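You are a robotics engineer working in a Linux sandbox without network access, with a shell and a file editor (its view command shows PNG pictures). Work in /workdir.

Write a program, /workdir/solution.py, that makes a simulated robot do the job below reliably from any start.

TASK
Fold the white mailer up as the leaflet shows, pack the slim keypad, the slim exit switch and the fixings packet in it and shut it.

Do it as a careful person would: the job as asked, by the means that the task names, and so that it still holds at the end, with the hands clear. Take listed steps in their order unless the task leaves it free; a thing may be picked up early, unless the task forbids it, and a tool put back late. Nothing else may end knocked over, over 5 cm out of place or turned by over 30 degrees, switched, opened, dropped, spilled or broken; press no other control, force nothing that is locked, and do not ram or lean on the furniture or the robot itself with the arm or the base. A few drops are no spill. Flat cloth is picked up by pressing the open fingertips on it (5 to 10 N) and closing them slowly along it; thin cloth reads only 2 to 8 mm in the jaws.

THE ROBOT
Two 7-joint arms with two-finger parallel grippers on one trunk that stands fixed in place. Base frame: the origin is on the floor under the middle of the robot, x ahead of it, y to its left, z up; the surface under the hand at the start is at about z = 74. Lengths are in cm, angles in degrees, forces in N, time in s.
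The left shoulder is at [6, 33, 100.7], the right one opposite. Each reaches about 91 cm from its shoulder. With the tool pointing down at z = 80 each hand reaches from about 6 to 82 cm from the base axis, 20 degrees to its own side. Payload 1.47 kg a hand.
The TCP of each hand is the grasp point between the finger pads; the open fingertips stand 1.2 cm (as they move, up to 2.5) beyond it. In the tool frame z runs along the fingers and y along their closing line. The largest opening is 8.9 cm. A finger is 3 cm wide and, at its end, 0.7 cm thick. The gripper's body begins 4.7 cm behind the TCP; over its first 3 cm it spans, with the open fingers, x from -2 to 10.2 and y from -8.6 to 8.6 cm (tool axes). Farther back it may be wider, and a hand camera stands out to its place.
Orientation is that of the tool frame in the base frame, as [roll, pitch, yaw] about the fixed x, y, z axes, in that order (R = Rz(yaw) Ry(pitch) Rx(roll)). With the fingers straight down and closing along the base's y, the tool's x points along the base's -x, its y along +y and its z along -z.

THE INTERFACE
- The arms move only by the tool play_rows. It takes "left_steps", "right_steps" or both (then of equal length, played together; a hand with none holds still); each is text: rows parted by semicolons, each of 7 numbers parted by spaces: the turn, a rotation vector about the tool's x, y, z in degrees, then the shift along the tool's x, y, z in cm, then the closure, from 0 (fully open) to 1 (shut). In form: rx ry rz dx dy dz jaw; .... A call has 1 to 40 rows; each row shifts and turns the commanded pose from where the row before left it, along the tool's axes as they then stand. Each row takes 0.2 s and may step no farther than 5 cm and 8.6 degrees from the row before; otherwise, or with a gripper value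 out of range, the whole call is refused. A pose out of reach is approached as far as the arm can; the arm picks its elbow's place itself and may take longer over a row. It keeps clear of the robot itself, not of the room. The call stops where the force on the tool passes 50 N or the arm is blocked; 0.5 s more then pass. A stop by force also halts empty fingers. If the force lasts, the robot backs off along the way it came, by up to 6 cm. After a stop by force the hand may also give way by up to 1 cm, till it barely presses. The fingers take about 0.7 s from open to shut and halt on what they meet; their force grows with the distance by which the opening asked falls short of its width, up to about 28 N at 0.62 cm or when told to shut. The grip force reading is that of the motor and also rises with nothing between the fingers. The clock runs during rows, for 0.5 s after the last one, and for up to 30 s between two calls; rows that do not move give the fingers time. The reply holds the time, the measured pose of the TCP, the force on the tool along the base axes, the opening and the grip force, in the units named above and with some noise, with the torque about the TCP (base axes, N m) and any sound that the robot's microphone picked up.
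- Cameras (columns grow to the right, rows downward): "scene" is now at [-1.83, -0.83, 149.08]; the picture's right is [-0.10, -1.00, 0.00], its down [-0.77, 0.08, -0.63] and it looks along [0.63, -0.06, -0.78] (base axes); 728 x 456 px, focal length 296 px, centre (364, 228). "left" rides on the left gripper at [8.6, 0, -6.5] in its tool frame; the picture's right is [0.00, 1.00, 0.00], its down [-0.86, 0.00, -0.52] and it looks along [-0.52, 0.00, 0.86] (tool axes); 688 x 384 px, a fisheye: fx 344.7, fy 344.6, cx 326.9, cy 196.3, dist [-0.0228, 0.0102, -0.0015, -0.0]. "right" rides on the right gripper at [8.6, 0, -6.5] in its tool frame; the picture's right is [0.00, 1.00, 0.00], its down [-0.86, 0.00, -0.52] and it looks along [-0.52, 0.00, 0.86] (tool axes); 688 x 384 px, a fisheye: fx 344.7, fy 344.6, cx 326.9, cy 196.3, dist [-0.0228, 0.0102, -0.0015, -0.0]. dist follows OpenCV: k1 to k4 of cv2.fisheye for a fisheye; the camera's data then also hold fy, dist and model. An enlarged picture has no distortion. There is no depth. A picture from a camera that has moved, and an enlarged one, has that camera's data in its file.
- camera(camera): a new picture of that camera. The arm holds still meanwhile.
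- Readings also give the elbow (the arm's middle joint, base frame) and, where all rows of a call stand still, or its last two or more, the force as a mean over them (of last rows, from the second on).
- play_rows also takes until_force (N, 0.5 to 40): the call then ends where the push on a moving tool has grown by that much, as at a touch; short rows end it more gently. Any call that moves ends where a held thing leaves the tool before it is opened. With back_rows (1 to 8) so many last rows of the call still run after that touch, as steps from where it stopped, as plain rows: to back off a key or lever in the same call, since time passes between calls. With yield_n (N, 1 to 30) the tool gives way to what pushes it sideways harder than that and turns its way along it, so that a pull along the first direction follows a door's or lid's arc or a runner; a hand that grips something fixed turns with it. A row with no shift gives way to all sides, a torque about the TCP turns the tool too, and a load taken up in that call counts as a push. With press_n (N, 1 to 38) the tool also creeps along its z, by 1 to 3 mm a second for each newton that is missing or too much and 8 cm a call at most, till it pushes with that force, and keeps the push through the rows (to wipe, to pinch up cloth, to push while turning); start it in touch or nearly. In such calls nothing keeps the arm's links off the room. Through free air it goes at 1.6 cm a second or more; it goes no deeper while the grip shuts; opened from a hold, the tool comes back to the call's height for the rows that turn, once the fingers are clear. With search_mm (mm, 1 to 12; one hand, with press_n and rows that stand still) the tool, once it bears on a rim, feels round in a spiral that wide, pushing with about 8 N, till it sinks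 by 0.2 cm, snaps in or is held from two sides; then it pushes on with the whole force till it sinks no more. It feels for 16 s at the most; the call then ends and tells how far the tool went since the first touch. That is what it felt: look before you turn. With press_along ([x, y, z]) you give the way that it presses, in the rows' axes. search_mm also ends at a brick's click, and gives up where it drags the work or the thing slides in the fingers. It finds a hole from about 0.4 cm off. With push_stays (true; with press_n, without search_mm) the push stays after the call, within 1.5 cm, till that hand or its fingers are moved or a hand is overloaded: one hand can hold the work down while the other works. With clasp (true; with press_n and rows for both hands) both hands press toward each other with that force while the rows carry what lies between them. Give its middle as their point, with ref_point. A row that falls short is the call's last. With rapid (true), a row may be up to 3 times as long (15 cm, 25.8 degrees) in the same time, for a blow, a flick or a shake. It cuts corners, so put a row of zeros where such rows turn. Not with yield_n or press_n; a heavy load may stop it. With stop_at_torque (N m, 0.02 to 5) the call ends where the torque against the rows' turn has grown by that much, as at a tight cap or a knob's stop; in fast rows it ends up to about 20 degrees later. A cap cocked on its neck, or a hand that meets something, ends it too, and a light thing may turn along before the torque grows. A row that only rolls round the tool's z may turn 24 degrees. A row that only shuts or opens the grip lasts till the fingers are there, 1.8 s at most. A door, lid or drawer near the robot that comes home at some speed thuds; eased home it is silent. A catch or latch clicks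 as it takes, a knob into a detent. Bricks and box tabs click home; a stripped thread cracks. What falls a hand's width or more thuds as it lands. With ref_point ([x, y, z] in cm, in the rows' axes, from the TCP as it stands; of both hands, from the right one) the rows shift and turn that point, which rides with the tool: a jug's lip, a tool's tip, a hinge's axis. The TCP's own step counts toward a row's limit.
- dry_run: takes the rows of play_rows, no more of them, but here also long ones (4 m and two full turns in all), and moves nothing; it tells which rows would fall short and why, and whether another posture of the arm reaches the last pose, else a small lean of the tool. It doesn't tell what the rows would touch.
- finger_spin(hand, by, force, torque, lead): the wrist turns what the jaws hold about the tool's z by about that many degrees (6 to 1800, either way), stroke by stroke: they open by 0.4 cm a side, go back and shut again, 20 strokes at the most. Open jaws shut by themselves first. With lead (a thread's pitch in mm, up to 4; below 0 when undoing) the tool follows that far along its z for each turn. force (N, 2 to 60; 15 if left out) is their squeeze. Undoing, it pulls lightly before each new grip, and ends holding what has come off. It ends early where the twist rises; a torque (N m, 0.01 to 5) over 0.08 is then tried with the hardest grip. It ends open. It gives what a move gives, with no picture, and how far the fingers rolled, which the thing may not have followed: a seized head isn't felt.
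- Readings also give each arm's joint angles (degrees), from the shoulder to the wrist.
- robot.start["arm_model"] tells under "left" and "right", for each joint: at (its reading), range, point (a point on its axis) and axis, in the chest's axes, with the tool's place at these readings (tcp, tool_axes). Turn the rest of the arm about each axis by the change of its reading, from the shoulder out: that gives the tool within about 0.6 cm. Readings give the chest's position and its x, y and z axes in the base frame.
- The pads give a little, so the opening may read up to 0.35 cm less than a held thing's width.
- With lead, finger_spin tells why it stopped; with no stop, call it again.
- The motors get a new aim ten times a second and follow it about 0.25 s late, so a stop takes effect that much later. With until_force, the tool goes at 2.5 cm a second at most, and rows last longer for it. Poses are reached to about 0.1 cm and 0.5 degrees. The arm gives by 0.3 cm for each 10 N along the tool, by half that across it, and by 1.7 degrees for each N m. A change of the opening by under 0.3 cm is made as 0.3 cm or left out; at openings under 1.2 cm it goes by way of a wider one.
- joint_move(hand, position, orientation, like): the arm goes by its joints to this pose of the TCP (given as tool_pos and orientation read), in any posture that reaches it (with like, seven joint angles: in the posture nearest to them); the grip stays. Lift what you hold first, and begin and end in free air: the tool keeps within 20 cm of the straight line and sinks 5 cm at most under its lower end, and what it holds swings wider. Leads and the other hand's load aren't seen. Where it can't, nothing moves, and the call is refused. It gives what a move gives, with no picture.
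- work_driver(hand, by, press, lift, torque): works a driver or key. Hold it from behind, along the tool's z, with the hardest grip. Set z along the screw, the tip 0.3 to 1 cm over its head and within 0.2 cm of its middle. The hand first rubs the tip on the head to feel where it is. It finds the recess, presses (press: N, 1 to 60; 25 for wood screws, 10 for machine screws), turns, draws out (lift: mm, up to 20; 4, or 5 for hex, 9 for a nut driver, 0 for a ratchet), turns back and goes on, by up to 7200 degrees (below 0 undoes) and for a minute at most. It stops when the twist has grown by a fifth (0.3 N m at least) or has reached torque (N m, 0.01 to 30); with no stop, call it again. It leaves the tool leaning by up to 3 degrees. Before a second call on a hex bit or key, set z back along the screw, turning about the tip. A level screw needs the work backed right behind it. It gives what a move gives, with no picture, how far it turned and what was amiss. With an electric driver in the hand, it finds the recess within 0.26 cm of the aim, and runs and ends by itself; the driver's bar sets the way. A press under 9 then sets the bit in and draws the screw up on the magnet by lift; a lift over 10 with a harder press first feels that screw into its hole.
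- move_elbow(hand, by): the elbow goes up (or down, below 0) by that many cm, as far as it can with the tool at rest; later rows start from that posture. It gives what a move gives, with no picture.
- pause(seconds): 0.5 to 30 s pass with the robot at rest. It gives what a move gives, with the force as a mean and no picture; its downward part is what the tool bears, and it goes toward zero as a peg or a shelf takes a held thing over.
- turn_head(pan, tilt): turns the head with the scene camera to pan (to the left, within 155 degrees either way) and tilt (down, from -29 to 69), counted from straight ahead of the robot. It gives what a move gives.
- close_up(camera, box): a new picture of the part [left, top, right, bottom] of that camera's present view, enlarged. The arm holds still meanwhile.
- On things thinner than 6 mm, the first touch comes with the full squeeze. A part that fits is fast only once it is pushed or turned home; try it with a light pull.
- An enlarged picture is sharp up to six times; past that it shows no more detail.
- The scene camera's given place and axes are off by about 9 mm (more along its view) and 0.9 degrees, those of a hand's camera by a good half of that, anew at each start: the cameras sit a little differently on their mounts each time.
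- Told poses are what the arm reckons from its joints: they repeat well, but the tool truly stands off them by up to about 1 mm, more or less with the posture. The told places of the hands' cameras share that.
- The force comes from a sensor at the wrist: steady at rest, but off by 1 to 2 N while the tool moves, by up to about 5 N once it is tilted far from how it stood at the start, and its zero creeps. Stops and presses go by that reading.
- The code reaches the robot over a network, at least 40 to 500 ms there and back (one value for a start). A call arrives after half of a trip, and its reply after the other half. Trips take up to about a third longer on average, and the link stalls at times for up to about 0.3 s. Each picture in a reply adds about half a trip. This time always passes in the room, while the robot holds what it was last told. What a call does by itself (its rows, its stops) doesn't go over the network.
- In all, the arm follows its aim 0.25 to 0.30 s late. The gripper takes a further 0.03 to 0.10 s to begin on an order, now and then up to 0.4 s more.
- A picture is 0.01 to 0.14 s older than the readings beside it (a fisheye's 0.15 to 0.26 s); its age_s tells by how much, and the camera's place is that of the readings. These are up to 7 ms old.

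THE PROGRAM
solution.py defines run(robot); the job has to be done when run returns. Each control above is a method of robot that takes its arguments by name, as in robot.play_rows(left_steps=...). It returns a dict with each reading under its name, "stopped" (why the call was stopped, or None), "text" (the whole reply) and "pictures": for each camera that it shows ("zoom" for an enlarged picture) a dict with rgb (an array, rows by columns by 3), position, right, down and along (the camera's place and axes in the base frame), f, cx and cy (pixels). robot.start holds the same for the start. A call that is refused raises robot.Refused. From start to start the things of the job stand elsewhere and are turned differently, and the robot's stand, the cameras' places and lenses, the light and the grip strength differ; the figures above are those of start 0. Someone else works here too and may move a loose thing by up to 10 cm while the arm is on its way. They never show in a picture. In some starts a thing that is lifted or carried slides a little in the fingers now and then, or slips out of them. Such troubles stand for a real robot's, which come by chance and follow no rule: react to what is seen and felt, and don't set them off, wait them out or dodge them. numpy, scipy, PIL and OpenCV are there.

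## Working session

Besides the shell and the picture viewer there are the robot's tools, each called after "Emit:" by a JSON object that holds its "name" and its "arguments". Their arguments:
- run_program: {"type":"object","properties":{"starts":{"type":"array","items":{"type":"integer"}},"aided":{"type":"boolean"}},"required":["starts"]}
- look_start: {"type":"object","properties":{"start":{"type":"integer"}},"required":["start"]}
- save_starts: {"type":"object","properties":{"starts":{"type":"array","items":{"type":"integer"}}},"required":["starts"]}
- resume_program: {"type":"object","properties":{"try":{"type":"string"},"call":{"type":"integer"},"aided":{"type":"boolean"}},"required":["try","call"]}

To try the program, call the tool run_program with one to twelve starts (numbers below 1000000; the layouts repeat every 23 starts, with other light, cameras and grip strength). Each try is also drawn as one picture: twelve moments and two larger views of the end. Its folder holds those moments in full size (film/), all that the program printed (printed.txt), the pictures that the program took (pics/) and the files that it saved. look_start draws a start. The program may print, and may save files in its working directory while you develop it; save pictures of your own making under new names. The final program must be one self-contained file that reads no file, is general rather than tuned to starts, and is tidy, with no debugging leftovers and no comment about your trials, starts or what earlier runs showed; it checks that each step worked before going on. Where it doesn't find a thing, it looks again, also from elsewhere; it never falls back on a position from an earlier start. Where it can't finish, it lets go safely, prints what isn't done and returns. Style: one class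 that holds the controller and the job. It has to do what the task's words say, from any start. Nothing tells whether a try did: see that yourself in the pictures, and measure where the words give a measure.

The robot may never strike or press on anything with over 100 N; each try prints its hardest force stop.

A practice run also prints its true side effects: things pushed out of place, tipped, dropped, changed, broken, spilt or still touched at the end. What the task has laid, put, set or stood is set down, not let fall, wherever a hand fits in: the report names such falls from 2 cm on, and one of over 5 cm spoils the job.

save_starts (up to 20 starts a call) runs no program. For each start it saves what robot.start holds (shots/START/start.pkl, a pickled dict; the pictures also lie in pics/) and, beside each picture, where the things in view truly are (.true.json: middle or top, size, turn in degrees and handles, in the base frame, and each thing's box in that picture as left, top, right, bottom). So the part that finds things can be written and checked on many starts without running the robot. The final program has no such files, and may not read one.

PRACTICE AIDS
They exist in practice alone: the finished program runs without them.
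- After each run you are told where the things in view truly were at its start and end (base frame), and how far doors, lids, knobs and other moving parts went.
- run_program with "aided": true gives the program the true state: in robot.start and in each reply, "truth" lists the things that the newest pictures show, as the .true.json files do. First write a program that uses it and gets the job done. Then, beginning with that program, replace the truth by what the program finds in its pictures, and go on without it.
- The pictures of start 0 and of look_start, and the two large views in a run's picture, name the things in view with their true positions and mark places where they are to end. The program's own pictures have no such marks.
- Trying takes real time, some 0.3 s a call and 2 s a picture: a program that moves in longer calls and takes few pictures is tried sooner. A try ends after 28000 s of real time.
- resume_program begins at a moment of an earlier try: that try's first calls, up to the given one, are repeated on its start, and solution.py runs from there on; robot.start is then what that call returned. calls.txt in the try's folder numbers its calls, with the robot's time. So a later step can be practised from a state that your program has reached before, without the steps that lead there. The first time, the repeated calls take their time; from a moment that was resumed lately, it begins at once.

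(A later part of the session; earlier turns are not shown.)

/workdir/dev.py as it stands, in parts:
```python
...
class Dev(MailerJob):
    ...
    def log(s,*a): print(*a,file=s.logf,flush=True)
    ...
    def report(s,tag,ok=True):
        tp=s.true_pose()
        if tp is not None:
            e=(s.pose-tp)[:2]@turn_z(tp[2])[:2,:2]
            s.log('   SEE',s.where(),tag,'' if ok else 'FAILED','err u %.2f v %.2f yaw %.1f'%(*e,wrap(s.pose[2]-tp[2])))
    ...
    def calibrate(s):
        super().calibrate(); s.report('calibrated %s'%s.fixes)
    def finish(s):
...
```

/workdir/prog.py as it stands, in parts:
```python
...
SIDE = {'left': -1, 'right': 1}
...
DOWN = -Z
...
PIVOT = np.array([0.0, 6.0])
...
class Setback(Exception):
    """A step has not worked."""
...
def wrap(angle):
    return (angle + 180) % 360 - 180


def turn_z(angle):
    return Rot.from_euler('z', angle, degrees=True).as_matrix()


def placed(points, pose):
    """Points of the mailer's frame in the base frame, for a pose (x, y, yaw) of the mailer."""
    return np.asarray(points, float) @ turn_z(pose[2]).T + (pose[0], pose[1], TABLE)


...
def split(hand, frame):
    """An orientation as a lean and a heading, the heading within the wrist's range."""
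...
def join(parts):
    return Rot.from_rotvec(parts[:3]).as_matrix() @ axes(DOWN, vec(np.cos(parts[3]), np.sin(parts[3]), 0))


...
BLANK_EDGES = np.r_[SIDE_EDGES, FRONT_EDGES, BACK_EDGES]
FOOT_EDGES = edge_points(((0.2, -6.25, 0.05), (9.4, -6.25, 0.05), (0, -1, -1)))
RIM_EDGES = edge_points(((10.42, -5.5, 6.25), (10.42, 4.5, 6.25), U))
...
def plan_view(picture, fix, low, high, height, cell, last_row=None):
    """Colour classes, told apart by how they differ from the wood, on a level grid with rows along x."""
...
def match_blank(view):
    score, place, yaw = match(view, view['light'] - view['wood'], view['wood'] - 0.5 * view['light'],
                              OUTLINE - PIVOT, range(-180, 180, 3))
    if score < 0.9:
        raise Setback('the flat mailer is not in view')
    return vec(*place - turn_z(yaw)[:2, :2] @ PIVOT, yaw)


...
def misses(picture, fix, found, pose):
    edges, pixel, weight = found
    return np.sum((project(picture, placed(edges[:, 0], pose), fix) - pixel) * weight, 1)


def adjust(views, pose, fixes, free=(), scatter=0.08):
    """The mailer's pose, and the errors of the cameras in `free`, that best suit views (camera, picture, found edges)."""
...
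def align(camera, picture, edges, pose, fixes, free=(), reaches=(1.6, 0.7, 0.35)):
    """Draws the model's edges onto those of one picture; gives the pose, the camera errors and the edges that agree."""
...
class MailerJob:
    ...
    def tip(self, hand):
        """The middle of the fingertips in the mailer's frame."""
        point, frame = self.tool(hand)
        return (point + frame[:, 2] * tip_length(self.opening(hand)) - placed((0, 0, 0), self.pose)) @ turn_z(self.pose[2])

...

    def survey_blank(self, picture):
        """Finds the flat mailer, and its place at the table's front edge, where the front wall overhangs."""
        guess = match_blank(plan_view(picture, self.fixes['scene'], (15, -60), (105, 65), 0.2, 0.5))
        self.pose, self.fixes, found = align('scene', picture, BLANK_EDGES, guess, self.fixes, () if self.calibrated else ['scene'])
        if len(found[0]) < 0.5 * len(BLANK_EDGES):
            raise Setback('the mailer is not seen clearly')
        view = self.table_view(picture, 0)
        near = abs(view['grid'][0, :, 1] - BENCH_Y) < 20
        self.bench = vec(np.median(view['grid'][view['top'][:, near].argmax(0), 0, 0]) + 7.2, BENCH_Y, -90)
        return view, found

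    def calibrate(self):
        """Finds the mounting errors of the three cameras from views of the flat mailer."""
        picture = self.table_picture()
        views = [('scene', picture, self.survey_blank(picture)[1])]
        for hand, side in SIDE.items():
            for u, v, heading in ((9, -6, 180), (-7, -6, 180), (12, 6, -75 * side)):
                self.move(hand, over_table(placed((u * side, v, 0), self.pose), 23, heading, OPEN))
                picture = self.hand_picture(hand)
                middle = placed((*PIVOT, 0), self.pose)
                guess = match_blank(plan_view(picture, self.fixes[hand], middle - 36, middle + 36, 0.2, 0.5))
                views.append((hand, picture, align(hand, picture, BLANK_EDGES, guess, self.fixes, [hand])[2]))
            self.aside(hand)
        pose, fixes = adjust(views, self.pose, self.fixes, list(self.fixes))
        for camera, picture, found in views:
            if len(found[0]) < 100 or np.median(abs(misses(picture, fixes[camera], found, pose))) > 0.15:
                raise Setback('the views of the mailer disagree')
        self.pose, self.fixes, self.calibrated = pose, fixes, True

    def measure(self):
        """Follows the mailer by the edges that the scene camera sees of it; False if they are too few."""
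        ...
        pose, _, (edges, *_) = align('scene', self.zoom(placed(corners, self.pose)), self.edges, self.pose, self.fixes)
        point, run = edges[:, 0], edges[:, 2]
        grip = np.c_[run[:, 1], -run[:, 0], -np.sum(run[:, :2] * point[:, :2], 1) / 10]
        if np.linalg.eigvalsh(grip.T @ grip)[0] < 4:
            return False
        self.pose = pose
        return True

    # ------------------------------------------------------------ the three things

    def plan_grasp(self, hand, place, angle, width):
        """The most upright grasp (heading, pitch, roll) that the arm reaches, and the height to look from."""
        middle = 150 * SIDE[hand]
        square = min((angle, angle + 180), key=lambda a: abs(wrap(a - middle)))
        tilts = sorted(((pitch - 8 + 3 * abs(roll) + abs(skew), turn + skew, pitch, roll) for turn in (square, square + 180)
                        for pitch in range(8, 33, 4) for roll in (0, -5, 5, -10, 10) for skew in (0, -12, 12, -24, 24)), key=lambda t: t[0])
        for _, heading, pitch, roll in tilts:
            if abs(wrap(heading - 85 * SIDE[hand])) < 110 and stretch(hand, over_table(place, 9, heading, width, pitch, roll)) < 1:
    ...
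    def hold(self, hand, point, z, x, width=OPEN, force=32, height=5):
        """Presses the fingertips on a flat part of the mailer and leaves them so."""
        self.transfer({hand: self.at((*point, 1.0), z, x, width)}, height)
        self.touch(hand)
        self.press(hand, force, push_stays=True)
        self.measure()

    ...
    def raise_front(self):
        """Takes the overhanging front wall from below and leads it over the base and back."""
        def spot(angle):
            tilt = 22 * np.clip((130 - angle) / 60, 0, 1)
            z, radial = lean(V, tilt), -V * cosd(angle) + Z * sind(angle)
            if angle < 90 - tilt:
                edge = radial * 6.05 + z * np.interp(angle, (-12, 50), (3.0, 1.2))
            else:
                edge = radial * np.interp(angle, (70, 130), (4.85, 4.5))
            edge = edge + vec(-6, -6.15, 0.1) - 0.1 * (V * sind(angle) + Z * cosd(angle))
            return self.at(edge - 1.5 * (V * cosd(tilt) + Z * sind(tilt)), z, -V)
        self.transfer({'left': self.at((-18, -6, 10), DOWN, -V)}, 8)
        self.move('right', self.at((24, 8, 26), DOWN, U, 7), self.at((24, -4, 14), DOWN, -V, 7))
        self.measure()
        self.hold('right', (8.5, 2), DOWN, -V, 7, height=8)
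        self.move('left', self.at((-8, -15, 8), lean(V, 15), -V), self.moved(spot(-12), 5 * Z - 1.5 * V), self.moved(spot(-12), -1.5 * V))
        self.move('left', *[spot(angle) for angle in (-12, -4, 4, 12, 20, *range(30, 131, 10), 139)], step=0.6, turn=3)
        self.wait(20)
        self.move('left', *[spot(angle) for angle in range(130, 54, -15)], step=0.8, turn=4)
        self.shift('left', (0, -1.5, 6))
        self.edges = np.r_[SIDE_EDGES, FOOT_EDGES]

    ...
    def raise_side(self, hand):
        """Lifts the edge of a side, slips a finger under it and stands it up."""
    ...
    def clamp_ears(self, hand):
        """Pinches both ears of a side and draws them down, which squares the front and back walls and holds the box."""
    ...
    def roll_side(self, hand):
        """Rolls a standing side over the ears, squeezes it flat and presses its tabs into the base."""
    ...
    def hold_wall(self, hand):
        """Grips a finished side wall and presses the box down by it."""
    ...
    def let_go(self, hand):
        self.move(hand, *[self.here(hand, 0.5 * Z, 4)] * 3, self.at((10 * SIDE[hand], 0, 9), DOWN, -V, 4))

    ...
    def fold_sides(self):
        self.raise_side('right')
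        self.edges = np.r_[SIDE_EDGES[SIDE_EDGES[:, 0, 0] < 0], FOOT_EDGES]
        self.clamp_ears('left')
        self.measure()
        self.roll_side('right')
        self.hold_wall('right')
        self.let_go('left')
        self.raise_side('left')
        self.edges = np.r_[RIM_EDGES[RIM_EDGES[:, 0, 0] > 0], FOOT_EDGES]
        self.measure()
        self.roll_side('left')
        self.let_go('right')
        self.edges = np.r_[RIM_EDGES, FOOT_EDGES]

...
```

```bash
cd /workdir; cat > t_cal.py <<'E'
import pickle,sys,numpy as np
from prog import *
np.set_printoptions(suppress=True,precision=2,linewidth=200)
def load(run):
    P=pickle.load(open(f'runs/{run}/pics.pkl','rb'))
    return [p for p in P if 'calibrate' in p[1] or 'hand_picture' in p[1] and 'pick' not in p[1]],P
if __name__=='__main__':
    C,P=load(sys.argv[1])
    print([(p[0],p[1]) for p in P][:24])
    for p in P[:24]: print(p[0],p[3],p[4])
E
python3 t_cal.py 041_start23; grep -m3 '"white mailer"' -A12 shots/0/pics/000_scene.true.json | head -30
```

```text
[(6, 'table_picture/zoom:414'), (8, 'table_picture/zoom:414'), (11, 'pick/hand_picture:418'), (21, 'table_picture/zoom:414'), (23, 'table_picture/zoom:414'), (26, 'pick/hand_picture:418'), (36, 'table_picture/zoom:414'), (38, 'table_picture/zoom:414'), (47, 'table_picture/zoom:414'), (49, 'table_picture/zoom:414'), (51, 'table_picture/zoom:414'), (54, 'calibrate/hand_picture:418'), (57, 'calibrate/hand_picture:418'), (60, 'calibrate/hand_picture:418'), (64, 'calibrate/hand_picture:418'), (67, 'calibrate/hand_picture:418'), (70, 'calibrate/hand_picture:418'), (73, 'table_picture/zoom:414'), (75, 'table_picture/zoom:414'), (85, 'measure/zoom:414'), (103, 'measure/zoom:414'), (113, 'measure/zoom:414'), (117, 'measure/zoom:414'), (123, 'measure/zoom:414')]
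6 [ 54.   -1.3 -93. ] [0. 0. 0.]
8 [ 54.   -1.3 -93. ] [ 55.54  -1.66 -93.52]
11 [ 54.   -1.3 -93. ] [ 55.54  -1.66 -93.52]
21 [ 54.   -1.3 -93. ] [ 55.54  -1.66 -93.52]
23 [ 54.   -1.3 -93. ] [ 55.55  -1.73 -93.52]
26 [ 54.   -1.3 -93. ] [ 55.55  -1.73 -93.52]
36 [ 54.   -1.3 -93. ] [ 55.55  -1.73 -93.52]
38 [ 54.   -1.3 -93. ] [ 55.55  -1.69 -93.53]
47 [ 43.4  -5.6 -91. ] [ 55.55  -1.68 -93.54]
49 [ 43.4  -5.6 -91. ] [ 44.92  -5.91 -91.13]
51 [ 43.4  -5.6 -91. ] [ 44.94  -5.89 -91.09]
54 [ 43.4   -5.6  -90.86] [ 44.93  -5.87 -91.08]
57 [ 43.4   -5.6  -90.86] [ 44.93  -5.87 -91.08]
60 [ 43.4  -5.6 -91. ] [ 44.93  -5.87 -91.08]
64 [ 43.4   -5.6  -90.86] [ 44.93  -5.87 -91.08]
67 [ 43.4   -5.6  -90.86] [ 44.93  -5.87 -91.08]
70 [ 43.4  -5.6 -91. ] [ 44.93  -5.87 -91.08]
73 [ 43.4  -5.6 -91. ] [ 43.56  -5.87 -91.01]
75 [ 43.4  -5.6 -91. ] [ 43.57  -5.87 -91.03]
85 [ 43.5   -5.7  -91.07] [ 43.56  -5.87 -91.03]
103 [ 43.4  -5.8 -91. ] [ 43.61  -5.97 -91.14]
113 [ 43.3   -5.8  -91.38] [ 43.42  -6.07 -91.14]
117 [ 43.3   -5.8  -91.25] [ 43.38  -6.13 -91.33]
123 [ 44.1  -5.6 -93.2] [ 43.42  -6.11 -91.36]
{"time_s": 0.0, "things": [{"name": "white mailer", "centre": [54.0, -1.3, 74.1], "size": [20.6, 12.3, 0.3], "yaw": -93.0, "tilt": 0, "foot_top_z": [74.0, 74.3], "box": [316, 227, 383, 261]}, {"name": "slim keypad", "centre": [58.5, 37.0, 74.8], "size": [4.4, 9.6, 1.7], "yaw": 156.0, "tilt": 0, "foot_top_z": [74.0, 75.7], "box": [212, 231, 246, 250]}, {"name": "white mailer inside", "top": [54.4, -1.4, 74.3], "size": [16.2, 9.6], "yaw": -93.0}, {"name": "slim exit switch", "centre": [47.3, -33.1, 74.8], "size": [4.2, 8.6, 1.6], "yaw": -26.0, "tilt": 0, "foot_top_z": [74.0, 75.5], "box": [437, 241, 468, 261]}, {"name": "fixings packet", "centre": [67.3, -23.6, 74.8], "size": [4.6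, 7.0, 1.6], "yaw": -59.0, "tilt": 0, "foot_top_z": [74.0, 75.6], "box": [399, 197, 422, 217]}, {"name": "white mailer right inner wall", "centre": [52.8, -21.4, 74.1], "handles": [[52.6, -23.6, 74.1]], "moves": "turns", "axis": [-1.0, 0.06, 0.0], "pivot": [53.0, -18.4, 74.1], "now": 0.0, "shut_open": [90.0, 0.0], "box": [401, 227, 424, 257]}, {"name": "white mailer right wall top", "centre": [53.0, -18.1, 74.1], "moves": "turns", "axis": [-1.0, 0.06, 0.0], "pivot": [53.0, -17.8, 74.1], "now": 0.0, "shut_open": [90.0, 0.0], "box": [399, 227, 405, 257]}, {"name": "white mailer right outer wall", "centre": [53.2, -14.7, 74.1], "moves": "turns", "axis": [-1.0, 0.06, 0.0], "pivot": [53.4, -11.7, 74.1], "now": 0.0, "shut_open": [90.0, 0.0], "box": [380, 226, 403, 259]}, {"name": "white mailer right front ear", "centre": [44.2, -13.5, 74.1], "handles": [[44.4, -15.8, 74.1]], "moves": "turns", "axis": [-1.0, 0.06, 0.0], "pivot": [44.1, -10.8, 74.1], "now": -0.0, "shut_open": [90.0, 0.0], "box": [382, 258, 402, 275]}, {"name": "white mailer right back ear", "centre": [62.3, -14.6, 74.1], "handles": [[61.7, -16.8, 74.1]], "moves": "turns", "axis": [-1.0, 0.06, 0.0], "pivot": [62.6, -11.9, 74.1], "now": 0.0, "shut_open": [90.0, 0.0], "box": [378, 214, 396, 227]}, {"name": "white mailer front wall", "centre": [44.8, -0.8, 74.1], "moves": "turns", "axis": [0.06, 1.0, 0.0], "pivot": [47.8, -1.0, 74.1], "now": 0.0, "shut_open": [90.0, 0.0], "box": [316, 258, 384, 278]}, {"name": "white mailer right lid wing", "centre": [71.6, -13.9, 74.1], "handles": [[72.8, -16.1, 74.1]], "moves": "turns", "axis": [-1.0, 0.06, 0.0], "pivot": [71.5, -11.6, 74.1], "now": 0.0, "shut_open": [90.0, 0.0], "box": [374, 191, 389, 213]}, {"name": "white mailer left front ear", "centre": [45.7, 11.9, 74.1], "handles":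 [[46.2, 14.1, 74.1]], "moves": "turns", "axis": [1.0, -0.06, 0.0], "pivot": [45.3, 9.2, 74.1], "now": -0.0, "shut_open": [90.0, 0.0], "box": [297, 261, 317, 278]}, {"name": "white mailer back wall", "centre": [63.2, -1.9, 74.1], "moves": "turns", "axis": [-0.06, -1.0, 0.0], "pivot": [60.1, -1.7, 74.1], "now": -0.0, "shut_open": [90.0, 0.0], "box": [319, 213, 379, 229]}, {"name": "white mailer left outer wall", "centre": [54.8, 12.0, 74.1], "moves": "turns", "axis": [1.0, -0.06, 0.0], "pivot": [54.6, 9.0, 74.1], "now": 0.0, "shut_open": [90.0, 0.0], "box": [296, 229, 318, 262]}, {"name": "white mailer left wall top", "centre": [55.0, 15.4, 74.1], "moves": "turns", "axis": [1.0, -0.06, 0.0], "pivot": [54.9, 15.1, 74.1], "now": 0.0, "shut_open": [90.0, 0.0], "box": [294, 231, 300, 261]}]}
```

```bash
cd /workdir; cat > t_cal.py <<'E'
import pickle,sys,numpy as np
from prog import *
np.set_printoptions(suppress=True,precision=2,linewidth=200)
def views_of(run):
    P=pickle.load(open(f'runs/{run}/pics.pkl','rb'))
    idx=[i for i,p in enumerate(P) if p[1].startswith('calibrate')][:6]
    sc=P[idx[0]-1]; true=P[idx[2]][3]
    z={c:np.zeros(6) for c in('scene','left','right')}
    guess=match_blank(plan_view(sc[2],z['scene'],(15,-60),(105,65),0.2,0.5))
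    pose,fx,found=align('scene',sc[2],BLANK_EDGES,guess,z,['scene'])
    views=[('scene',sc[2],found)]
    for k,i in enumerate(idx):
        hand='left' if k<3 else 'right'; pic=P[i][2]
        middle=placed((*PIVOT,0),pose)
        guess=match_blank(plan_view(pic,z[hand],middle-36,middle+36,0.2,0.5))
        views.append((hand,pic,align(hand,pic,BLANK_EDGES,guess,z,[hand])[2]))
    return views,pose,fx,true
def err(p,t): return np.r_[(p-t)[:2]@turn_z(t[2])[:2,:2],wrap(p[2]-t[2])]
if __name__=='__main__':
    views,pose,fx,true=views_of(sys.argv[1])
    print([len(v[2][0]) for v in views],true)
    for name,sel in (('all',range(7)),('left',[1,2,3]),('right',[4,5,6]),('hands',range(1,7)),('noturn',[1,2,4,5]),('turn',[1,3,4,6])):
        vs=[views[i] for i in sel]; free=sorted({v[0] for v in vs})
        p,f=adjust(vs,pose,fx,free)
        print(name,err(p,true),[f[c] for c in free],[round(float(np.std(misses(v[1],f[v[0]],v[2],p))),3) for v in vs])
    z={c:np.zeros(6) for c in fx}
    for v in views:
        p,_=adjust([v],true,z,[]);print(v[0],'nofix',err(p,true),np.std(misses(v[1],z[v[0]],v[2],p)))
    print({k:v for k,v in views[1][1].items() if k!='rgb'})
E
python3 t_cal.py 041_start23
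```

```text
[255, 229, 235, 189, 231, 226, 242] [ 43.4  -5.6 -91. ]
all [ 0.27  0.17 -0.01] [array([-0.78,  0.31,  0.18,  0.46, -0.09, -0.64]), array([-0.18,  0.01, -0.11, -0.04,  0.35, -1.06]), array([-0.32,  0.55, -0.51,  0.03,  0.42, -1.69])] [0.052, 0.041, 0.052, 0.063, 0.039, 0.042, 0.32]
left [ 0.25  0.23 -0.  ] [array([-0.78,  0.29,  0.15,  0.53, -0.06, -0.61])] [0.045, 0.043, 0.033]
right [ 0.04 -0.07  0.03] [array([-0.2 , -0.03, -0.16,  0.25,  0.15, -1.18])] [0.036, 0.036, 0.037]
hands [ 0.04 -0.05  0.01] [array([-0.78,  0.32,  0.16,  0.7 , -0.28, -0.76]), array([-0.2 , -0.04, -0.14,  0.25,  0.16, -1.17])] [0.039, 0.048, 0.372, 0.036, 0.037, 0.039]
noturn [0.41 0.12 0.04] [array([-0.77,  0.34,  0.15,  0.34, -0.14, -0.68]), array([-0.22,  0.03, -0.14, -0.16,  0.3 , -1.08])] [0.042, 0.042, 0.035, 0.036]
turn [ 0.06  0.06 -1.24] [array([-0.92, -0.29,  1.17,  0.8 , -0.15, -0.54]), array([-0.24, -0.75,  0.95,  0.65,  0.05, -1.21])] [0.078, 0.051, 0.049, 0.054]
scene nofix [-0.99  1.38 -0.51] 0.12417448629225615
left nofix [0.52 0.1  0.05] 0.48668680662782926
left nofix [ 0.8   0.1  -0.04] 0.5551221098828566
left nofix [-0.1  -0.39 -0.01] 0.37624706326431795
right nofix [ 0.01  0.19 -0.31] 0.6320237445139514
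right nofix [0.54 0.09 0.03] 0.5950075979505759
right nofix [-0.35  0.54 -0.86] 0.5821229639287581
{'position': array([ 30.53,   3.09, 104.71]), 'right': array([-0.,  1., -0.]), 'down': array([0.86, 0.01, 0.52]), 'along': array([ 0.52,  0.  , -0.86]), 'f': 344.7, 'cx': 326.9, 'cy': 196.3, 'fy': 344.6, 'dist': array([-0.02,  0.01, -0.  , -0.  ]), 'model': 'fisheye', 'age_s': 0.167}
```

```bash
cd /workdir; python3 - <<'E'
s=open('prog.py').read()
s=s.replace("((9, -6, 180), (-7, -6, 180), (12, 6, -75 * side))","((9, -6, 180), (-7, -6, 180), (3, 16, 0), (12, 6, -75 * side))")
s=s.replace("pose, fixes = adjust(views, self.pose, self.fixes, list(self.fixes))","pose, fixes = adjust(views, self.pose, self.fixes, list(self.fixes), 0.5)")
s=s.replace("pose))) > 0.15:\n                raise Setback('the views","pose))) > 0.3:\n                raise Setback('the views")
s=s.replace('''    # ------------------------------------------------------------ the three things
''','''    def anchor(self, hand):
        """A hand that has shut on a side of the box tells where that side is."""
        self.pose[:2] = placed((self.tip(hand)[0] - 10 * SIDE[hand], 0, 0), self.pose)[:2]

    # ------------------------------------------------------------ the three things
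''')
s=s.replace('''        self.clamp_ears('left')
        self.measure()
        self.roll_side('right')
        self.hold_wall('right')
        self.let_go('left')
        self.raise_side('left')
        self.edges = np.r_[RIM_EDGES[RIM_EDGES[:, 0, 0] > 0], FOOT_EDGES]
        self.measure()
        self.roll_side('left')''','''        self.clamp_ears('left')
        self.measure()
        self.anchor('left')
        self.roll_side('right')
        self.hold_wall('right')
        self.let_go('left')
        self.raise_side('left')
        self.anchor('right')
        self.roll_side('left')''')
s=s.replace("self.hold('right', (8.5, 2), DOWN, -V, 7, height=8)","self.hold('right', (8.5, 2), DOWN, -V, 7, 37, 8)")
open('prog.py','w').write(s)
s=open('dev.py').read()
s=s.replace("    def survey_blank","    def anchor(s,h): super().anchor(h); s.report('anchor')\n    def survey_blank")
s=s.replace("s.report('calibrated %s'%s.fixes)","s.report('calibrated')")
open('dev.py','w').write(s)
E
cat > summ.py <<'E'
"""summ.py RUN : key lines per try"""
import sys,glob,re
def ang(l,k):
    m=re.search(r' %s=(-?\d+)'%k,l); return m.group(1) if m else '.'
for d in sorted(glob.glob(f'/workdir/runs/{sys.argv[1]}*'),key=lambda p:int(p.split('start')[-1].split('_')[0])):
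    try: L=open(d+'/log.txt').read().split('\n')
    except FileNotFoundError: continue
    L=[l.split('|')[0] for l in L if l]
    def find(p): return [l for l in L if re.search(p,l)]
    def after(p,k,n=1):
        out=[]
        for i,l in enumerate(L):
            if re.search(p,l):
                nx=[x for x in L[i+1:] if 'SEE' not in x]
                out.append('/'.join(ang(l,q)+'>'+(ang(nx[n-1],q) if len(nx)>=n else '') for q in k if ang(l,q)!='.'))
        return ' '.join(out)
    cal=find('calibrated')
    see=[tuple(map(float,re.findall(r'-?\d+\.\d+',l.split('err')[1]))) for l in find('SEE.*(measure|anchor)')]
    w=[max(see,key=lambda e:abs(e[k]))[k] for k in range(3)] if see else ''
    print('##',d.split('/')[-1],L[-1].split()[:3] if 'SEE' not in L[-1] else L[-2].split()[:3],'cal',cal[0].split('err')[1] if cal else '-','worst',w,'measfail',len(find('measure FAILED')),'strokes',len(find('slide_blank/transfer')),'parks',len(find('clear_table/set_down'))//2)
    print('   BW',after('raise_back/wait',['BW'],2),'FW',after('raise_front/wait',['FW']),'ears',' '.join(after('fold_ear/wait',[k]).split()[0] if after('fold_ear/wait',[k]).split() else '-' for k in ('LBE','LFE','RBE','RFE')),
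      'OW',after('raise_side/wait',['ROW','LOW']),'rollF',[max([float(np) for l in find('roll_side:.* %s\\['%h) for np in re.findall(r'\d+\.\d',re.search(r'F\[(.*?)\]',l).group(1))] or [0]) for h in 'RL'],
      'clicks',[l.split()[2].split('/')[0][:9]+'*%d'%l.count('click') for l in find('click')],'wings',after('fold_wing/wait',['LLW','RLW']),'flap',after('fold_flap/wait',['TF'],2))
    for l in find('STOP (?!.*held thing)|out of reach|thud'): print('   !',l[:260])
    p=open(d+'/printed.txt').read().strip()
    if p: print('   P',p[-300:])
E
python3 summ.py 041
```

```text
## 041_start23 ['279', 't740', 'close/hold_rim:777'] cal  u 0.27 v 0.17 yaw -0.0 worst [0.92, 0.15, -0.6] measfail 0 strokes 1 parks 2
   BW  FW 130>77 ears 147>87 144>85 141>83 141>83 OW 80>43 87>47 rollF [4.9, 17.3] clicks ['roll_side*2'] wings  flap 
   ! 279 t740 close/hold_rim:777 L[-11.2 4.8 9.0] F[-3.7 0.7 7.6] w6.00 g0 M 41.5 -6.2 -81.7 LBE=87 LIW=36 LLW=10 LOW=41 LWT=60 RIW=101 RWT=78 STOP stopped in row 1 (left hand): the force on the tool passed its limit at 70 N (the readings 
   P FAILED Setback('stopped in row 1 (left hand): the force on the tool passed its limit at 70 N (the readings are from after the stop); the commanded pose is now the measured one') move_both:357 < move_both:68 < move:365 < hold_rim:777 < close:871 < run:881
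```

Emit:
{"name": "run_program", "arguments": {"starts": [23,1,5,9], "aided": true}}

```text
start 23: the program ran to its end; ended at 690 s after 265 calls; force stops 0; side effects: mb fixings is still touched; picture: runs/042_start23/film.png
truly, at the start (base frame, cm): white mailer middle [54.0, -1.3, 74.1], turned -93.0 degrees; slim keypad middle [58.5, 37.0, 74.8], turned 156.0 degrees; white mailer inside top [54.4, -1.4, 74.3], turned -93.0 degrees; slim exit switch middle [47.3, -33.1, 74.8], turned -26.0 degrees; fixings packet middle [67.3, -23.6, 74.8], turned -59.0 degrees; white mailer left front ear middle [45.7, 11.9, 74.1], turned to -0.0 degrees (shut 90.0, open 0.0); white mailer left outer wall middle [54.8, 12.0, 74.1], turned to 0.0 degrees (shut 90.0, open 0.0); white mailer left wall top middle [55.0, 15.4, 74.1], turned to 0.0 degrees (shut 90.0, open 0.0); white mailer left inner wall middle [55.2, 18.7, 74.1], turned to 0.0 degrees (shut 90.0, open 0.0); white mailer front wall middle [44.8, -0.8, 74.1], turned to 0.0 degrees (shut 90.0, open 0.0); white mailer left back ear middle [63.8, 10.8, 74.1], turned to 0.0 degrees (shut 90.0, open 0.0); white mailer right front ear middle [44.2, -13.5, 74.1], turned to -0.0 degrees (shut 90.0, open 0.0); white mailer right inner wall middle [52.8, -21.4, 74.1], turned to 0.0 degrees (shut 90.0, open 0.0); white mailer right wall top middle [53.0, -18.1, 74.1], turned to 0.0 degrees (shut 90.0, open 0.0); white mailer back wall middle [63.2, -1.9, 74.1], turned to -0.0 degrees (shut 90.0, open 0.0); white mailer right outer wall middle [53.2, -14.7, 74.1], turned to 0.0 degrees (shut 90.0, open 0.0)
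truly, at the end (base frame, cm): white mailer middle [44.2, -5.6, 74.1], turned -94.0 degrees; slim keypad middle [44.9, -0.6, 75.1], turned 84.0 degrees; white mailer inside top [44.6, -5.6, 74.3], turned -94.0 degrees; slim exit switch middle [43.8, -10.9, 75.1], turned 86.0 degrees; fixings packet middle [44.9, -5.7, 76.6], turned 85.0 degrees; white mailer back wall middle [50.4, -6.0, 77.2], turned to 89.3 degrees (shut 90.0, open 0.0); white mailer front wall middle [38.1, -5.1, 77.2], turned to 89.3 degrees (shut 90.0, open 0.0); white mailer right inner wall middle [43.5, -15.2, 77.3], turned to 90.6 degrees (shut 90.0, open 0.0); white mailer left inner wall middle [44.9, 4.0, 77.2], turned to 87.2 degrees (shut 90.0, open 0.0); white mailer lid middle [50.4, -6.0, 86.2], turned to 0.6 degrees (shut 90.0, open 0.0); white mailer right wall top middle [43.5, -15.6, 80.3], turned to 88.8 degrees (shut 90.0, open 0.0); white mailer left wall top middle [45.0, 4.4, 80.2], turned to 92.1 degrees (shut 90.0, open 0.0); white mailer right outer wall middle [43.4, -15.9, 77.2], turned to 89.5 degrees (shut 90.0, open 0.0); white mailer left outer wall middle [45.0, 4.7, 77.2], turned to 89.5 degrees (shut 90.0, open 0.0); white mailer right front ear middle [40.0, -15.3, 77.1], turned to 89.5 degrees (shut 90.0, open 0.0); white mailer left front ear middle [41.5, 4.7, 77.1], turned to 89.5 degrees (shut 90.0, open 0.0)
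truly, parts that move: white mailer left front ear turns from 90 (shut) to 0 (open) degrees: -0 at the start, -0 to 142.9 on the way, 89.5 at the end; white mailer left outer wall turns from 90 (shut) to 0 (open) degrees: 0 at the start, -2 to 90.5 on the way, 89.5 at the end; white mailer left wall top turns from 90 (shut) to 0 (open) degrees: 0 at the start, -0.1 to 99 on the way, 92.1 at the end; white mailer left inner wall turns from 90 (shut) to 0 (open) degrees: 0 at the start, 0 to 108.7 on the way, 87.2 at the end; white mailer front wall turns from 90 (shut) to 0 (open) degrees: 0 at the start, 0 to 130.2 on the way, 89.3 at the end; white mailer left back ear turns from 90 (shut) to 0 (open) degrees: 0 at the start, -4.2 to 143.4 on the way, 89.5 at the end; white mailer right front ear turns from 90 (shut) to 0 (open) degrees: -0 at the start, -0 to 143 on the way, 89.5 at the end; white mailer right inner wall turns from 90 (shut) to 0 (open) degrees: 0 at the start, 0 to 108.2 on the way, 90.6 at the end
FAILED Setback('the fixings packet does not go in') pack:576 < pack_all:868 < run:885 < <lambda>:3 < drive:87

start 1: the program ran to its end; ended at 34 s after 16 calls; force stops 0; side effects: none; picture: runs/042_start1/film.png
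truly, at the start (base frame, cm): white mailer middle [56.2, 0.9, 74.1], turned 73.0 degrees; slim keypad middle [65.9, 33.1, 74.8], turned 62.0 degrees; white mailer inside top [55.8, 1.1, 74.3], turned 73.0 degrees; slim exit switch middle [47.2, -31.7, 74.8], turned 60.0 degrees; fixings packet middle [57.9, -36.9, 74.8], turned -20.0 degrees; white mailer back wall middle [47.4, 3.6, 74.1], turned to -0.0 degrees (shut 90.0, open 0.0); white mailer right lid wing middle [41.9, 17.2, 74.1], turned to 0.0 degrees (shut 90.0, open 0.0); white mailer lid middle [38.7, 6.2, 74.1], turned to -0.0 degrees (shut 90.0, open 0.0); white mailer right back ear middle [51.2, 15.7, 74.1], turned to 0.0 degrees (shut 90.0, open 0.0); white mailer tuck flap middle [30.4, 8.7, 74.1], turned to -0.0 degrees (shut 90.0, open 0.0); white mailer right outer wall middle [60.1, 13.8, 74.1], turned to 0.0 degrees (shut 90.0, open 0.0); white mailer right wall top middle [61.0, 17.0, 74.1], turned to 0.0 degrees (shut 90.0, open 0.0); white mailer left lid wing middle [35.3, -4.8, 74.1], turned to 0.0 degrees (shut 90.0, open 0.0); white mailer left inner wall middle [50.4, -18.3, 74.1], turned to 0.0 degrees (shut 90.0, open 0.0); white mailer left back ear middle [43.9, -8.7, 74.1], turned to 0.0 degrees (shut 90.0, open 0.0); white mailer right inner wall middle [62.0, 20.2, 74.1], turned to 0.0 degrees (shut 90.0, open 0.0)
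truly, at the end (base frame, cm): white mailer middle [56.2, 0.9, 74.1], turned 73.0 degrees; slim keypad middle [65.9, 33.1, 74.8], turned 62.0 degrees; white mailer inside top [55.8, 1.1, 74.3], turned 73.0 degrees; slim exit switch middle [47.8, -34.4, 74.8], turned 43.0 degrees; fixings packet middle [57.9, -36.9, 74.8], turned -20.0 degrees; white mailer left inner wall middle [50.4, -18.3, 74.1], turned to 0.0 degrees (shut 90.0, open 0.0); white mailer left wall top middle [51.4, -15.1, 74.1], turned to 0.0 degrees (shut 90.0, open 0.0); white mailer left front ear middle [61.2, -13.9, 74.1], turned to -0.0 degrees (shut 90.0, open 0.0); white mailer left outer wall middle [52.4, -11.9, 74.1], turned to 0.0 degrees (shut 90.0, open 0.0); white mailer left back ear middle [43.9, -8.7, 74.1], turned to 0.0 degrees (shut 90.0, open 0.0); white mailer left lid wing middle [35.3, -4.8, 74.1], turned to 0.0 degrees (shut 90.0, open 0.0); white mailer front wall middle [65.0, -1.7, 74.1], turned to 0.0 degrees (shut 90.0, open 0.0); white mailer right lid wing middle [41.9, 17.2, 74.1], turned to 0.0 degrees (shut 90.0, open 0.0)
truly, parts that move: white mailer back wall turns from 90 (shut) to 0 (open) degrees: -0 at the start, -0 to -0 on the way, -0 at the end; white mailer right lid wing turns from 90 (shut) to 0 (open) degrees: 0 at the start, 0 to 0 on the way, 0 at the end; white mailer lid turns from 90 (shut) to 0 (open) degrees: -0 at the start, -0 to -0 on the way, -0 at the end; white mailer right back ear turns from 90 (shut) to 0 (open) degrees: 0 at the start, 0 to 0 on the way, 0 at the end; white mailer tuck flap turns from 90 (shut) to 0 (open) degrees: -0 at the start, -0 to -0 on the way, -0 at the end; white mailer right outer wall turns from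 90 (shut) to 0 (open) degrees: 0 at the start, 0 to 0 on the way, 0 at the end; white mailer right wall top turns from 90 (shut) to 0 (open) degrees: 0 at the start, 0 to 0 on the way, 0 at the end; white mailer left lid wing turns from 90 (shut) to 0 (open) degrees: 0 at the start, 0 to 0 on the way, 0 at the end
FAILED Setback('the thing has slipped from the fingers') move_both:360 < move_both:68 < move:365 < clear_table:561 < prepare:828 < run:885

start 5: the program ran to its end; ended at 883 s after 333 calls; force stops 0; side effects: none; picture: runs/042_start5/film.png
truly, at the start (base frame, cm): white mailer middle [50.2, 2.5, 74.1], turned -69.0 degrees; slim keypad middle [52.2, 30.3, 74.8], turned 30.0 degrees; white mailer inside top [50.5, 2.6, 74.3], turned -69.0 degrees; slim exit switch middle [80.6, -24.2, 74.8], turned 37.0 degrees; fixings packet middle [65.4, -24.8, 74.8], turned -4.0 degrees; white mailer left back ear middle [54.1, 17.6, 74.1], turned to 0.0 degrees (shut 90.0, open 0.0); white mailer left outer wall middle [45.4, 15.0, 74.1], turned to 0.0 degrees (shut 90.0, open 0.0); white mailer left wall top middle [44.1, 18.1, 74.1], turned to 0.0 degrees (shut 90.0, open 0.0); white mailer left lid wing middle [63.2, 19.7, 74.1], turned to 0.0 degrees (shut 90.0, open 0.0); white mailer left inner wall middle [42.9, 21.2, 74.1], turned to 0.0 degrees (shut 90.0, open 0.0); white mailer back wall middle [58.8, 5.8, 74.1], turned to -0.0 degrees (shut 90.0, open 0.0); white mailer lid middle [67.2, 9.0, 74.1], turned to -0.0 degrees (shut 90.0, open 0.0); white mailer left front ear middle [37.1, 11.1, 74.1], turned to -0.0 degrees (shut 90.0, open 0.0); white mailer tuck flap middle [75.3, 12.1, 74.1], turned to -0.0 degrees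 (shut 90.0, open 0.0); white mailer front wall middle [41.6, -0.8, 74.1], turned to 0.0 degrees (shut 90.0, open 0.0); white mailer right front ear middle [46.3, -12.7, 74.1], turned to -0.0 degrees (shut 90.0, open 0.0)
truly, at the end (base frame, cm): white mailer middle [44.3, -5.7, 74.1], turned -91.0 degrees; slim keypad middle [44.3, 0.0, 75.1], turned -91.0 degrees; fixings packet middle [44.9, -5.7, 75.1], turned 89.0 degrees; white mailer right wall top middle [44.2, -15.7, 80.2], turned to 91.7 degrees (shut 90.0, open 0.0); white mailer right outer wall middle [44.2, -16.1, 77.2], turned to 89.6 degrees (shut 90.0, open 0.0); white mailer right inner wall middle [44.2, -15.3, 77.2], turned to 87.6 degrees (shut 90.0, open 0.0); white mailer right lid wing middle [44.2, -14.9, 77.8], turned to 89.0 degrees (shut 90.0, open 0.0)
truly, parts that move: white mailer left back ear turns from 90 (shut) to 0 (open) degrees: 0 at the start, -3.9 to 144 on the way, 89.6 at the end; white mailer left outer wall turns from 90 (shut) to 0 (open) degrees: 0 at the start, -1 to 90.5 on the way, 89.6 at the end; white mailer left wall top turns from 90 (shut) to 0 (open) degrees: 0 at the start, -0.1 to 98.9 on the way, 92.7 at the end; white mailer left lid wing turns from 90 (shut) to 0 (open) degrees: 0 at the start, 0 to 151.5 on the way, 89 at the end; white mailer left inner wall turns from 90 (shut) to 0 (open) degrees: 0 at the start, 0 to 104.2 on the way, 86.6 at the end; white mailer back wall turns from 90 (shut) to 0 (open) degrees: -0 at the start, -0 to 127.4 on the way, 90.4 at the end; white mailer lid turns from 90 (shut) to 0 (open) degrees: -0 at the start, -55.6 to 91 on the way, 90.7 at the end; white mailer left front ear turns from 90 (shut) to 0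 (open) degrees: -0 at the start, -0 to 142.9 on the way, 89.5 at the end

start 9: the program ran to its end; ended at 715 s after 269 calls; force stops 0; side effects: mb keypad is still touched; picture: runs/042_start9/film.png
truly, at the start (base frame, cm): white mailer middle [61.6, 8.0, 74.1], turned 36.0 degrees; slim keypad middle [57.2, 53.3, 74.8], turned 21.0 degrees; white mailer inside top [61.4, 8.4, 74.3], turned 36.0 degrees; slim exit switch middle [56.5, -31.0, 74.8], turned -2.0 degrees; fixings packet middle [59.2, -14.6, 74.8], turned -76.0 degrees; white mailer left lid wing middle [41.5, 16.1, 74.1], turned to 0.0 degrees (shut 90.0, open 0.0); white mailer lid middle [50.8, 22.8, 74.1], turned to -0.0 degrees (shut 90.0, open 0.0); white mailer left back ear middle [46.0, 7.8, 74.1], turned to 0.0 degrees (shut 90.0, open 0.0); white mailer tuck flap middle [45.7, 29.8, 74.1], turned to -0.0 degrees (shut 90.0, open 0.0); white mailer back wall middle [56.2, 15.5, 74.1], turned to -0.0 degrees (shut 90.0, open 0.0); white mailer left inner wall middle [45.4, -3.8, 74.1], turned to 0.0 degrees (shut 90.0, open 0.0); white mailer left outer wall middle [50.8, 0.1, 74.1], turned to 0.0 degrees (shut 90.0, open 0.0); white mailer left wall top middle [48.0, -1.9, 74.1], turned to 0.0 degrees (shut 90.0, open 0.0); white mailer right lid wing middle [60.0, 29.6, 74.1], turned to 0.0 degrees (shut 90.0, open 0.0); white mailer left front ear middle [56.7, -6.8, 74.1], turned to -0.0 degrees (shut 90.0, open 0.0); white mailer right back ear middle [66.5, 22.9, 74.1], turned to 0.0 degrees (shut 90.0, open 0.0)
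truly, at the end (base frame, cm): white mailer middle [45.1, -7.3, 74.1], turned -92.0 degrees; slim keypad middle [42.8, -3.5, 81.0], turned -90.0 degrees; white mailer inside top [45.5, -7.3, 74.3], turned -92.0 degrees; slim exit switch middle [56.3, -40.2, 74.8], turned 90.0 degrees; fixings packet middle [69.0, -40.3, 74.8], turned 90.0 degrees; white mailer front wall middle [38.9, -7.2, 77.2], turned to 89.1 degrees (shut 90.0, open 0.0); white mailer left inner wall middle [45.4, 4.1, 81.3], turned to 36.1 degrees (shut 90.0, open 0.0); white mailer left front ear middle [41.9, 2.9, 77.1], turned to 86.3 degrees (shut 90.0, open 0.0); white mailer lid middle [51.6, -7.5, 86.2], turned to 0.7 degrees (shut 90.0, open 0.0); white mailer left back ear middle [48.9, 2.8, 77.2], turned to 85.5 degrees (shut 90.0, open 0.0); white mailer left outer wall middle [45.4, 4.9, 76.6], turned to 51.4 degrees (shut 90.0, open 0.0); white mailer left wall top middle [45.5, 6.7, 79.3], turned to 57.3 degrees (shut 90.0, open 0.0); white mailer back wall middle [51.3, -7.5, 77.2], turned to 88.1 degrees (shut 90.0, open 0.0); white mailer left lid wing middle [51.9, 3.9, 86.4], turned to 0.0 degrees (shut 90.0, open 0.0); white mailer right wall top middle [44.8, -17.3, 80.2], turned to 92.1 degrees (shut 90.0, open 0.0); white mailer right inner wall middle [44.8, -17.0, 77.2], turned to 87.2 degrees (shut 90.0, open 0.0)
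truly, parts that move: white mailer left lid wing turns from 90 (shut) to 0 (open) degrees: 0 at the start, 0 to 0.1 on the way, 0 at the end; white mailer lid turns from 90 (shut) to 0 (open) degrees: -0 at the start, -0 to 9.8 on the way, 0.7 at the end; white mailer left back ear turns from 90 (shut) to 0 (open) degrees: 0 at the start, -4.4 to 137.6 on the way, 85.5 at the end; white mailer tuck flap turns from 90 (shut) to 0 (open) degrees: -0 at the start, -55 to 92.5 on the way, -2.9 at the end; white mailer back wall turns from 90 (shut) to 0 (open) degrees: -0 at the start, -0 to 128.6 on the way, 88.1 at the end; white mailer left inner wall turns from 90 (shut) to 0 (open) degrees: 0 at the start, 0 to 63.2 on the way, 36.1 at the end; white mailer left outer wall turns from 90 (shut) to 0 (open) degrees: 0 at the start, -1.6 to 90.4 on the way, 51.4 at the end; white mailer left wall top turns from 90 (shut) to 0 (open) degrees: 0 at the start, -0.1 to 99.6 on the way, 57.3 at the end
FAILED Setback('the keypad does not go in') pack:576 < pack_all:866 < run:885 < <lambda>:3 < drive:87
```

```bash
cd /workdir; python3 summ.py 042; show(){ cut -d'|' -f1 runs/$1/log.txt | grep -E "$2" | sed -E 's/ (BW|FW|LBE|LFE|RBE|RFE)=(7|8)[0-9]//g; s/ t[0-9]+ [a-z_]+\// /' | cut -c1-170; }; show 042_start9 'roll_side.* L\[|raise_side.* L\[|anchor'; tail -4 runs/042_start1/log.txt; show 042_start23 'spread|pack:57|set_down' | tail -12
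```

```text
## 042_start1 ['16', 't33', 'prepare/clear_table:561'] cal - worst  measfail 0 strokes 0 parks 0
   BW  FW  ears - - - - OW  rollF [0, 0] clicks [] wings  flap 
   P FAILED Setback('the thing has slipped from the fingers') move_both:360 < move_both:68 < move:365 < clear_table:561 < prepare:828 < run:885
## 042_start5 ['333', 't883', 'aside/transfer:395'] cal  u -0.01 v 0.16 yaw -0.0 worst [0.12, 0.14, -0.7] measfail 0 strokes 2 parks 3
   BW  FW 127>76 ears 144>85 142>84 142>84 144>85 OW 82>45 84>46 rollF [2.0, 4.6] clicks ['fold_side*2', 'roll_side*2'] wings 151>. 149>87 flap 139>84
## 042_start9 ['269', 't715', 'pack_all/pack:575'] cal  u 0.08 v -0.11 yaw 0.3 worst [0.29, -2.47, -4.5] measfail 1 strokes 4 parks 2
   BW  FW 130>77 ears 137>81 143>85 141>84 144>86 OW 80>44 83>45 rollF [8.6, 22.6] clicks ['fold_side*2'] wings  flap 
   P FAILED Setback('the keypad does not go in') pack:576 < pack_all:866 < run:885 < <lambda>:3 < drive:87
## 042_start23 ['265', 't690', 'pack_all/pack:575'] cal  u 0.15 v 0.08 yaw -0.2 worst [0.28, 0.06, -0.5] measfail 0 strokes 1 parks 2
   BW  FW 130>77 ears 143>85 143>84 141>83 142>84 OW 81>44 84>46 rollF [6.3, 3.5] clicks ['fold_side*2', 'roll_side*2'] wings  flap 
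   P FAILED Setback('the fixings packet does not go in') pack:576 < pack_all:868 < run:885 < <lambda>:3 < drive:87
205 wait:300 L[-9.2 -0.1 0.2] F[-6.0 -6.2 31.2] w5.23 g10 R[7.4 -0.2 12.9] F[1.2 -0.4 1.8] w8.89 g0 M 44.1 -7.2 -89.0 RIW=17 ROW=80 RWT=16 
   SEE fold_sides:853 anchor  err u 0.06 v -1.37 yaw -3.9
236 lift_edge:639 L[-18.5 -0.5 3.6] F[0.3 -0.1 -0.2] w8.89 g0 M 44.8 -7.3 -92.1 LIW=12 LWT=5 RIW=87 RWT=93 
237 raise_side:723 L[-21.1 -0.4 4.2] F[0.6 -0.3 -0.3] w8.89 g0 M 44.9 -7.3 -92.3 LIW=12 LWT=5 RIW=87 RWT=93 
238 raise_side:724 L[-17.5 -0.7 4.1] F[0.7 -0.1 -0.4] w8.89 g0 M 44.9 -7.3 -92.4 LIW=14 LWT=7 RIW=87 RWT=93 
239 raise_side:725 L[-7.2 -1.2 12.9] F[-0.3 0.2 0.6] w8.89 g0 M 44.9 -7.3 -92.4 LIW=21 LOW=82 LWT=12 RIW=87 RWT=93 
240 wait:300 L[-7.1 -1.2 12.9] F[0.1 0.5 0.5] w8.89 g0 R[10.0 -1.9 0.3] F[5.8 -3.1 27.8] w0.94 g22 M 44.9 -7.2 -92.4 LIW=21 LOW=83 LWT=12 RIW=87 RWT=93 
241 raise_side:727 L[-21.8 -0.6 9.3] F[0.7 -0.1 -0.2] w8.89 g0 M 44.9 -7.2 -92.5 LIW=14 LOW=45 LWT=7 RIW=87 RWT=93 
   SEE fold_sides:858 anchor  err u 0.02 v -1.82 yaw -3.5
242 roll_side:754 L[-17.9 -0.8 5.5] F[0.7 -0.6 -0.5] w2.81 g0 M 44.9 -7.2 -92.6 LIW=14 LOW=45 LWT=7 RIW=87 RWT=93 
243 roll_side:755 L[-12.2 -1.1 6.8] F[-0.2 0.4 -0.4] w2.77 g0 M 45.0 -7.2 -92.5 LIW=14 LOW=83 LWT=7 RIW=87 RWT=93 
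244 roll_side:756 L[-8.5 -1.4 4.0] F[-4.2 -1.0 6.1] w4.56 g4 M 45.0 -7.2 -92.6 LIW=26 LWT=99 RIW=87 RWT=93 
245 roll_side:757 L[-8.5 -1.3 1.3] F[-8.7 -2.8 17.8] w5.03 g17 M 45.0 -7.2 -92.6 LIW=59 LWT=100 RIW=87 RWT=93 
246 roll_side:758 L[-8.6 -1.4 1.0] F[10.7 2.4 9.8] w5.11 g18 M 45.0 -7.2 -92.7 LIW=62 LWT=98 RIW=87 RWT=93 
247 roll_side:759 L[-8.6 -1.4 0.9] F[22.6 1.6 6.1] w5.19 g18 M 44.9 -6.5 -92.2 LIW=63 LWT=98 RIW=87 RWT=93 
248 roll_side:760 L[-10.7 -1.1 7.3] F[0.3 -0.1 0.3] w4.06 g0 M 45.0 -6.4 -92.3 LIW=39 LOW=62 LWT=67 RIW=87 RWT=93 STOP stopped in row 17 (left hand): the held thing left 
249 roll_side:760 L[-9.2 -1.3 7.2] F[0.3 0.1 0.3] w0.00 g21 M 45.0 -6.5 -92.4 LIW=41 LOW=54 LWT=69 RIW=87 RWT=93 
250 touch:371 L[-9.3 -1.3 6.6] F[0.1 0.1 0.8] w0.00 g20 M 45.0 -6.5 -92.4 LIW=44 LOW=53 LWT=73 RIW=87 RWT=93 
251 press:378 L[-9.1 -1.3 6.5] F[-2.8 -3.3 11.3] w0.00 g22 M 45.0 -6.5 -92.5 LIW=48 LOW=54 LWT=70 RIW=87 RWT=93 
252 press:378 L[-9.1 -1.3 6.4] F[-5.4 -6.6 23.8] w0.00 g22 M 45.0 -6.6 -92.5 LBE=97 LFE=97 LIW=56 LOW=55 LWT=62 RIW=87 RWT=93 
253 roll_side:764 L[-9.4 -1.3 7.3] F[0.4 0.1 0.1] w0.00 g21 M 45.0 -6.6 -92.6 LIW=41 LOW=54 LWT=68 RIW=87 RWT=93 
13 t29 clear_table/pick:518 R[-34.1 -1.1 1.1] F[0.1 -0.1 0.2] w7.16 g0 M 56.2 0.9 73.0  |  q-80 53 81 140 -80 56 -91
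14 t31 clear_table/pick:520 R[-34.3 -1.1 0.5] F[-0.1 0.1 0.0] w4.20 g17 M 56.2 0.9 73.0  |  q-80 53 81 140 -80 57 -91
15 t32 clear_table/pick:524 R[-34.2 -1.1 3.5] F[-0.3 0.1 -1.1] w4.20 g16 M 56.2 0.9 73.0  |  q-83 52 87 140 -75 60 -94
16 t33 prepare/clear_table:561 R[-42.0 -7.9 3.5] F[-0.2 -0.2 0.0] w3.67 g0 M 56.2 0.9 73.0  STOP stopped in row 4 (right hand): the held thing left the tool; the commanded pose is now the |  q-89 59 83 131 -76 61 -130
   SEE pack_all/pack:573 measure  err u 0.17 v 0.03 yaw -0.4
246 pack:574 R[3.4 0.3 7.7] F[-0.2 0.5 -1.0] w4.20 g21 M 44.2 -5.6 -94.3 TF=-3 
247 pack:575 R[3.6 0.3 1.8] F[0.1 0.5 -0.5] w4.20 g22 M 44.2 -5.6 -94.2 LIW=87 
248 set_down:529 R[3.5 0.3 1.4] F[0.3 0.7 -0.7] w4.20 g21 M 44.2 -5.6 -94.2 LIW=87 
249 touch:371 R[3.5 0.4 0.8] F[0.2 0.4 0.7] w4.20 g21 M 44.2 -5.6 -94.3 LIW=87 
250 set_down:532 R[3.5 0.3 3.9] F[0.2 0.4 0.3] w5.04 g0 M 44.2 -5.6 -94.2 LIW=87 
251 spread:584 R[0.1 0.4 1.3] F[1.6 -0.6 8.0] w0.00 g16 M 44.2 -5.6 -94.3 LIW=87 
252 spread:585 R[0.3 0.3 3.1] F[-0.5 0.9 0.6] w4.48 g0 M 44.2 -5.6 -94.3 LIW=87 
262 pack:572 R[20.3 0.1 3.4] F[-0.4 0.2 -0.4] w4.56 g10 M 44.2 -5.6 -94.2 LIW=87 TF=-3 
   SEE pack_all/pack:573 measure  err u 0.17 v 0.05 yaw -0.4
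264 pack:574 R[0.1 0.3 7.8] F[-0.1 -0.1 -0.3] w4.56 g11 M 44.2 -5.6 -94.3 LIW=87 
265 pack:575 R[0.1 0.4 2.2] F[-0.1 0.1 -0.2] w4.56 g10 M 44.2 -5.6 -94.3 LIW=87 
```

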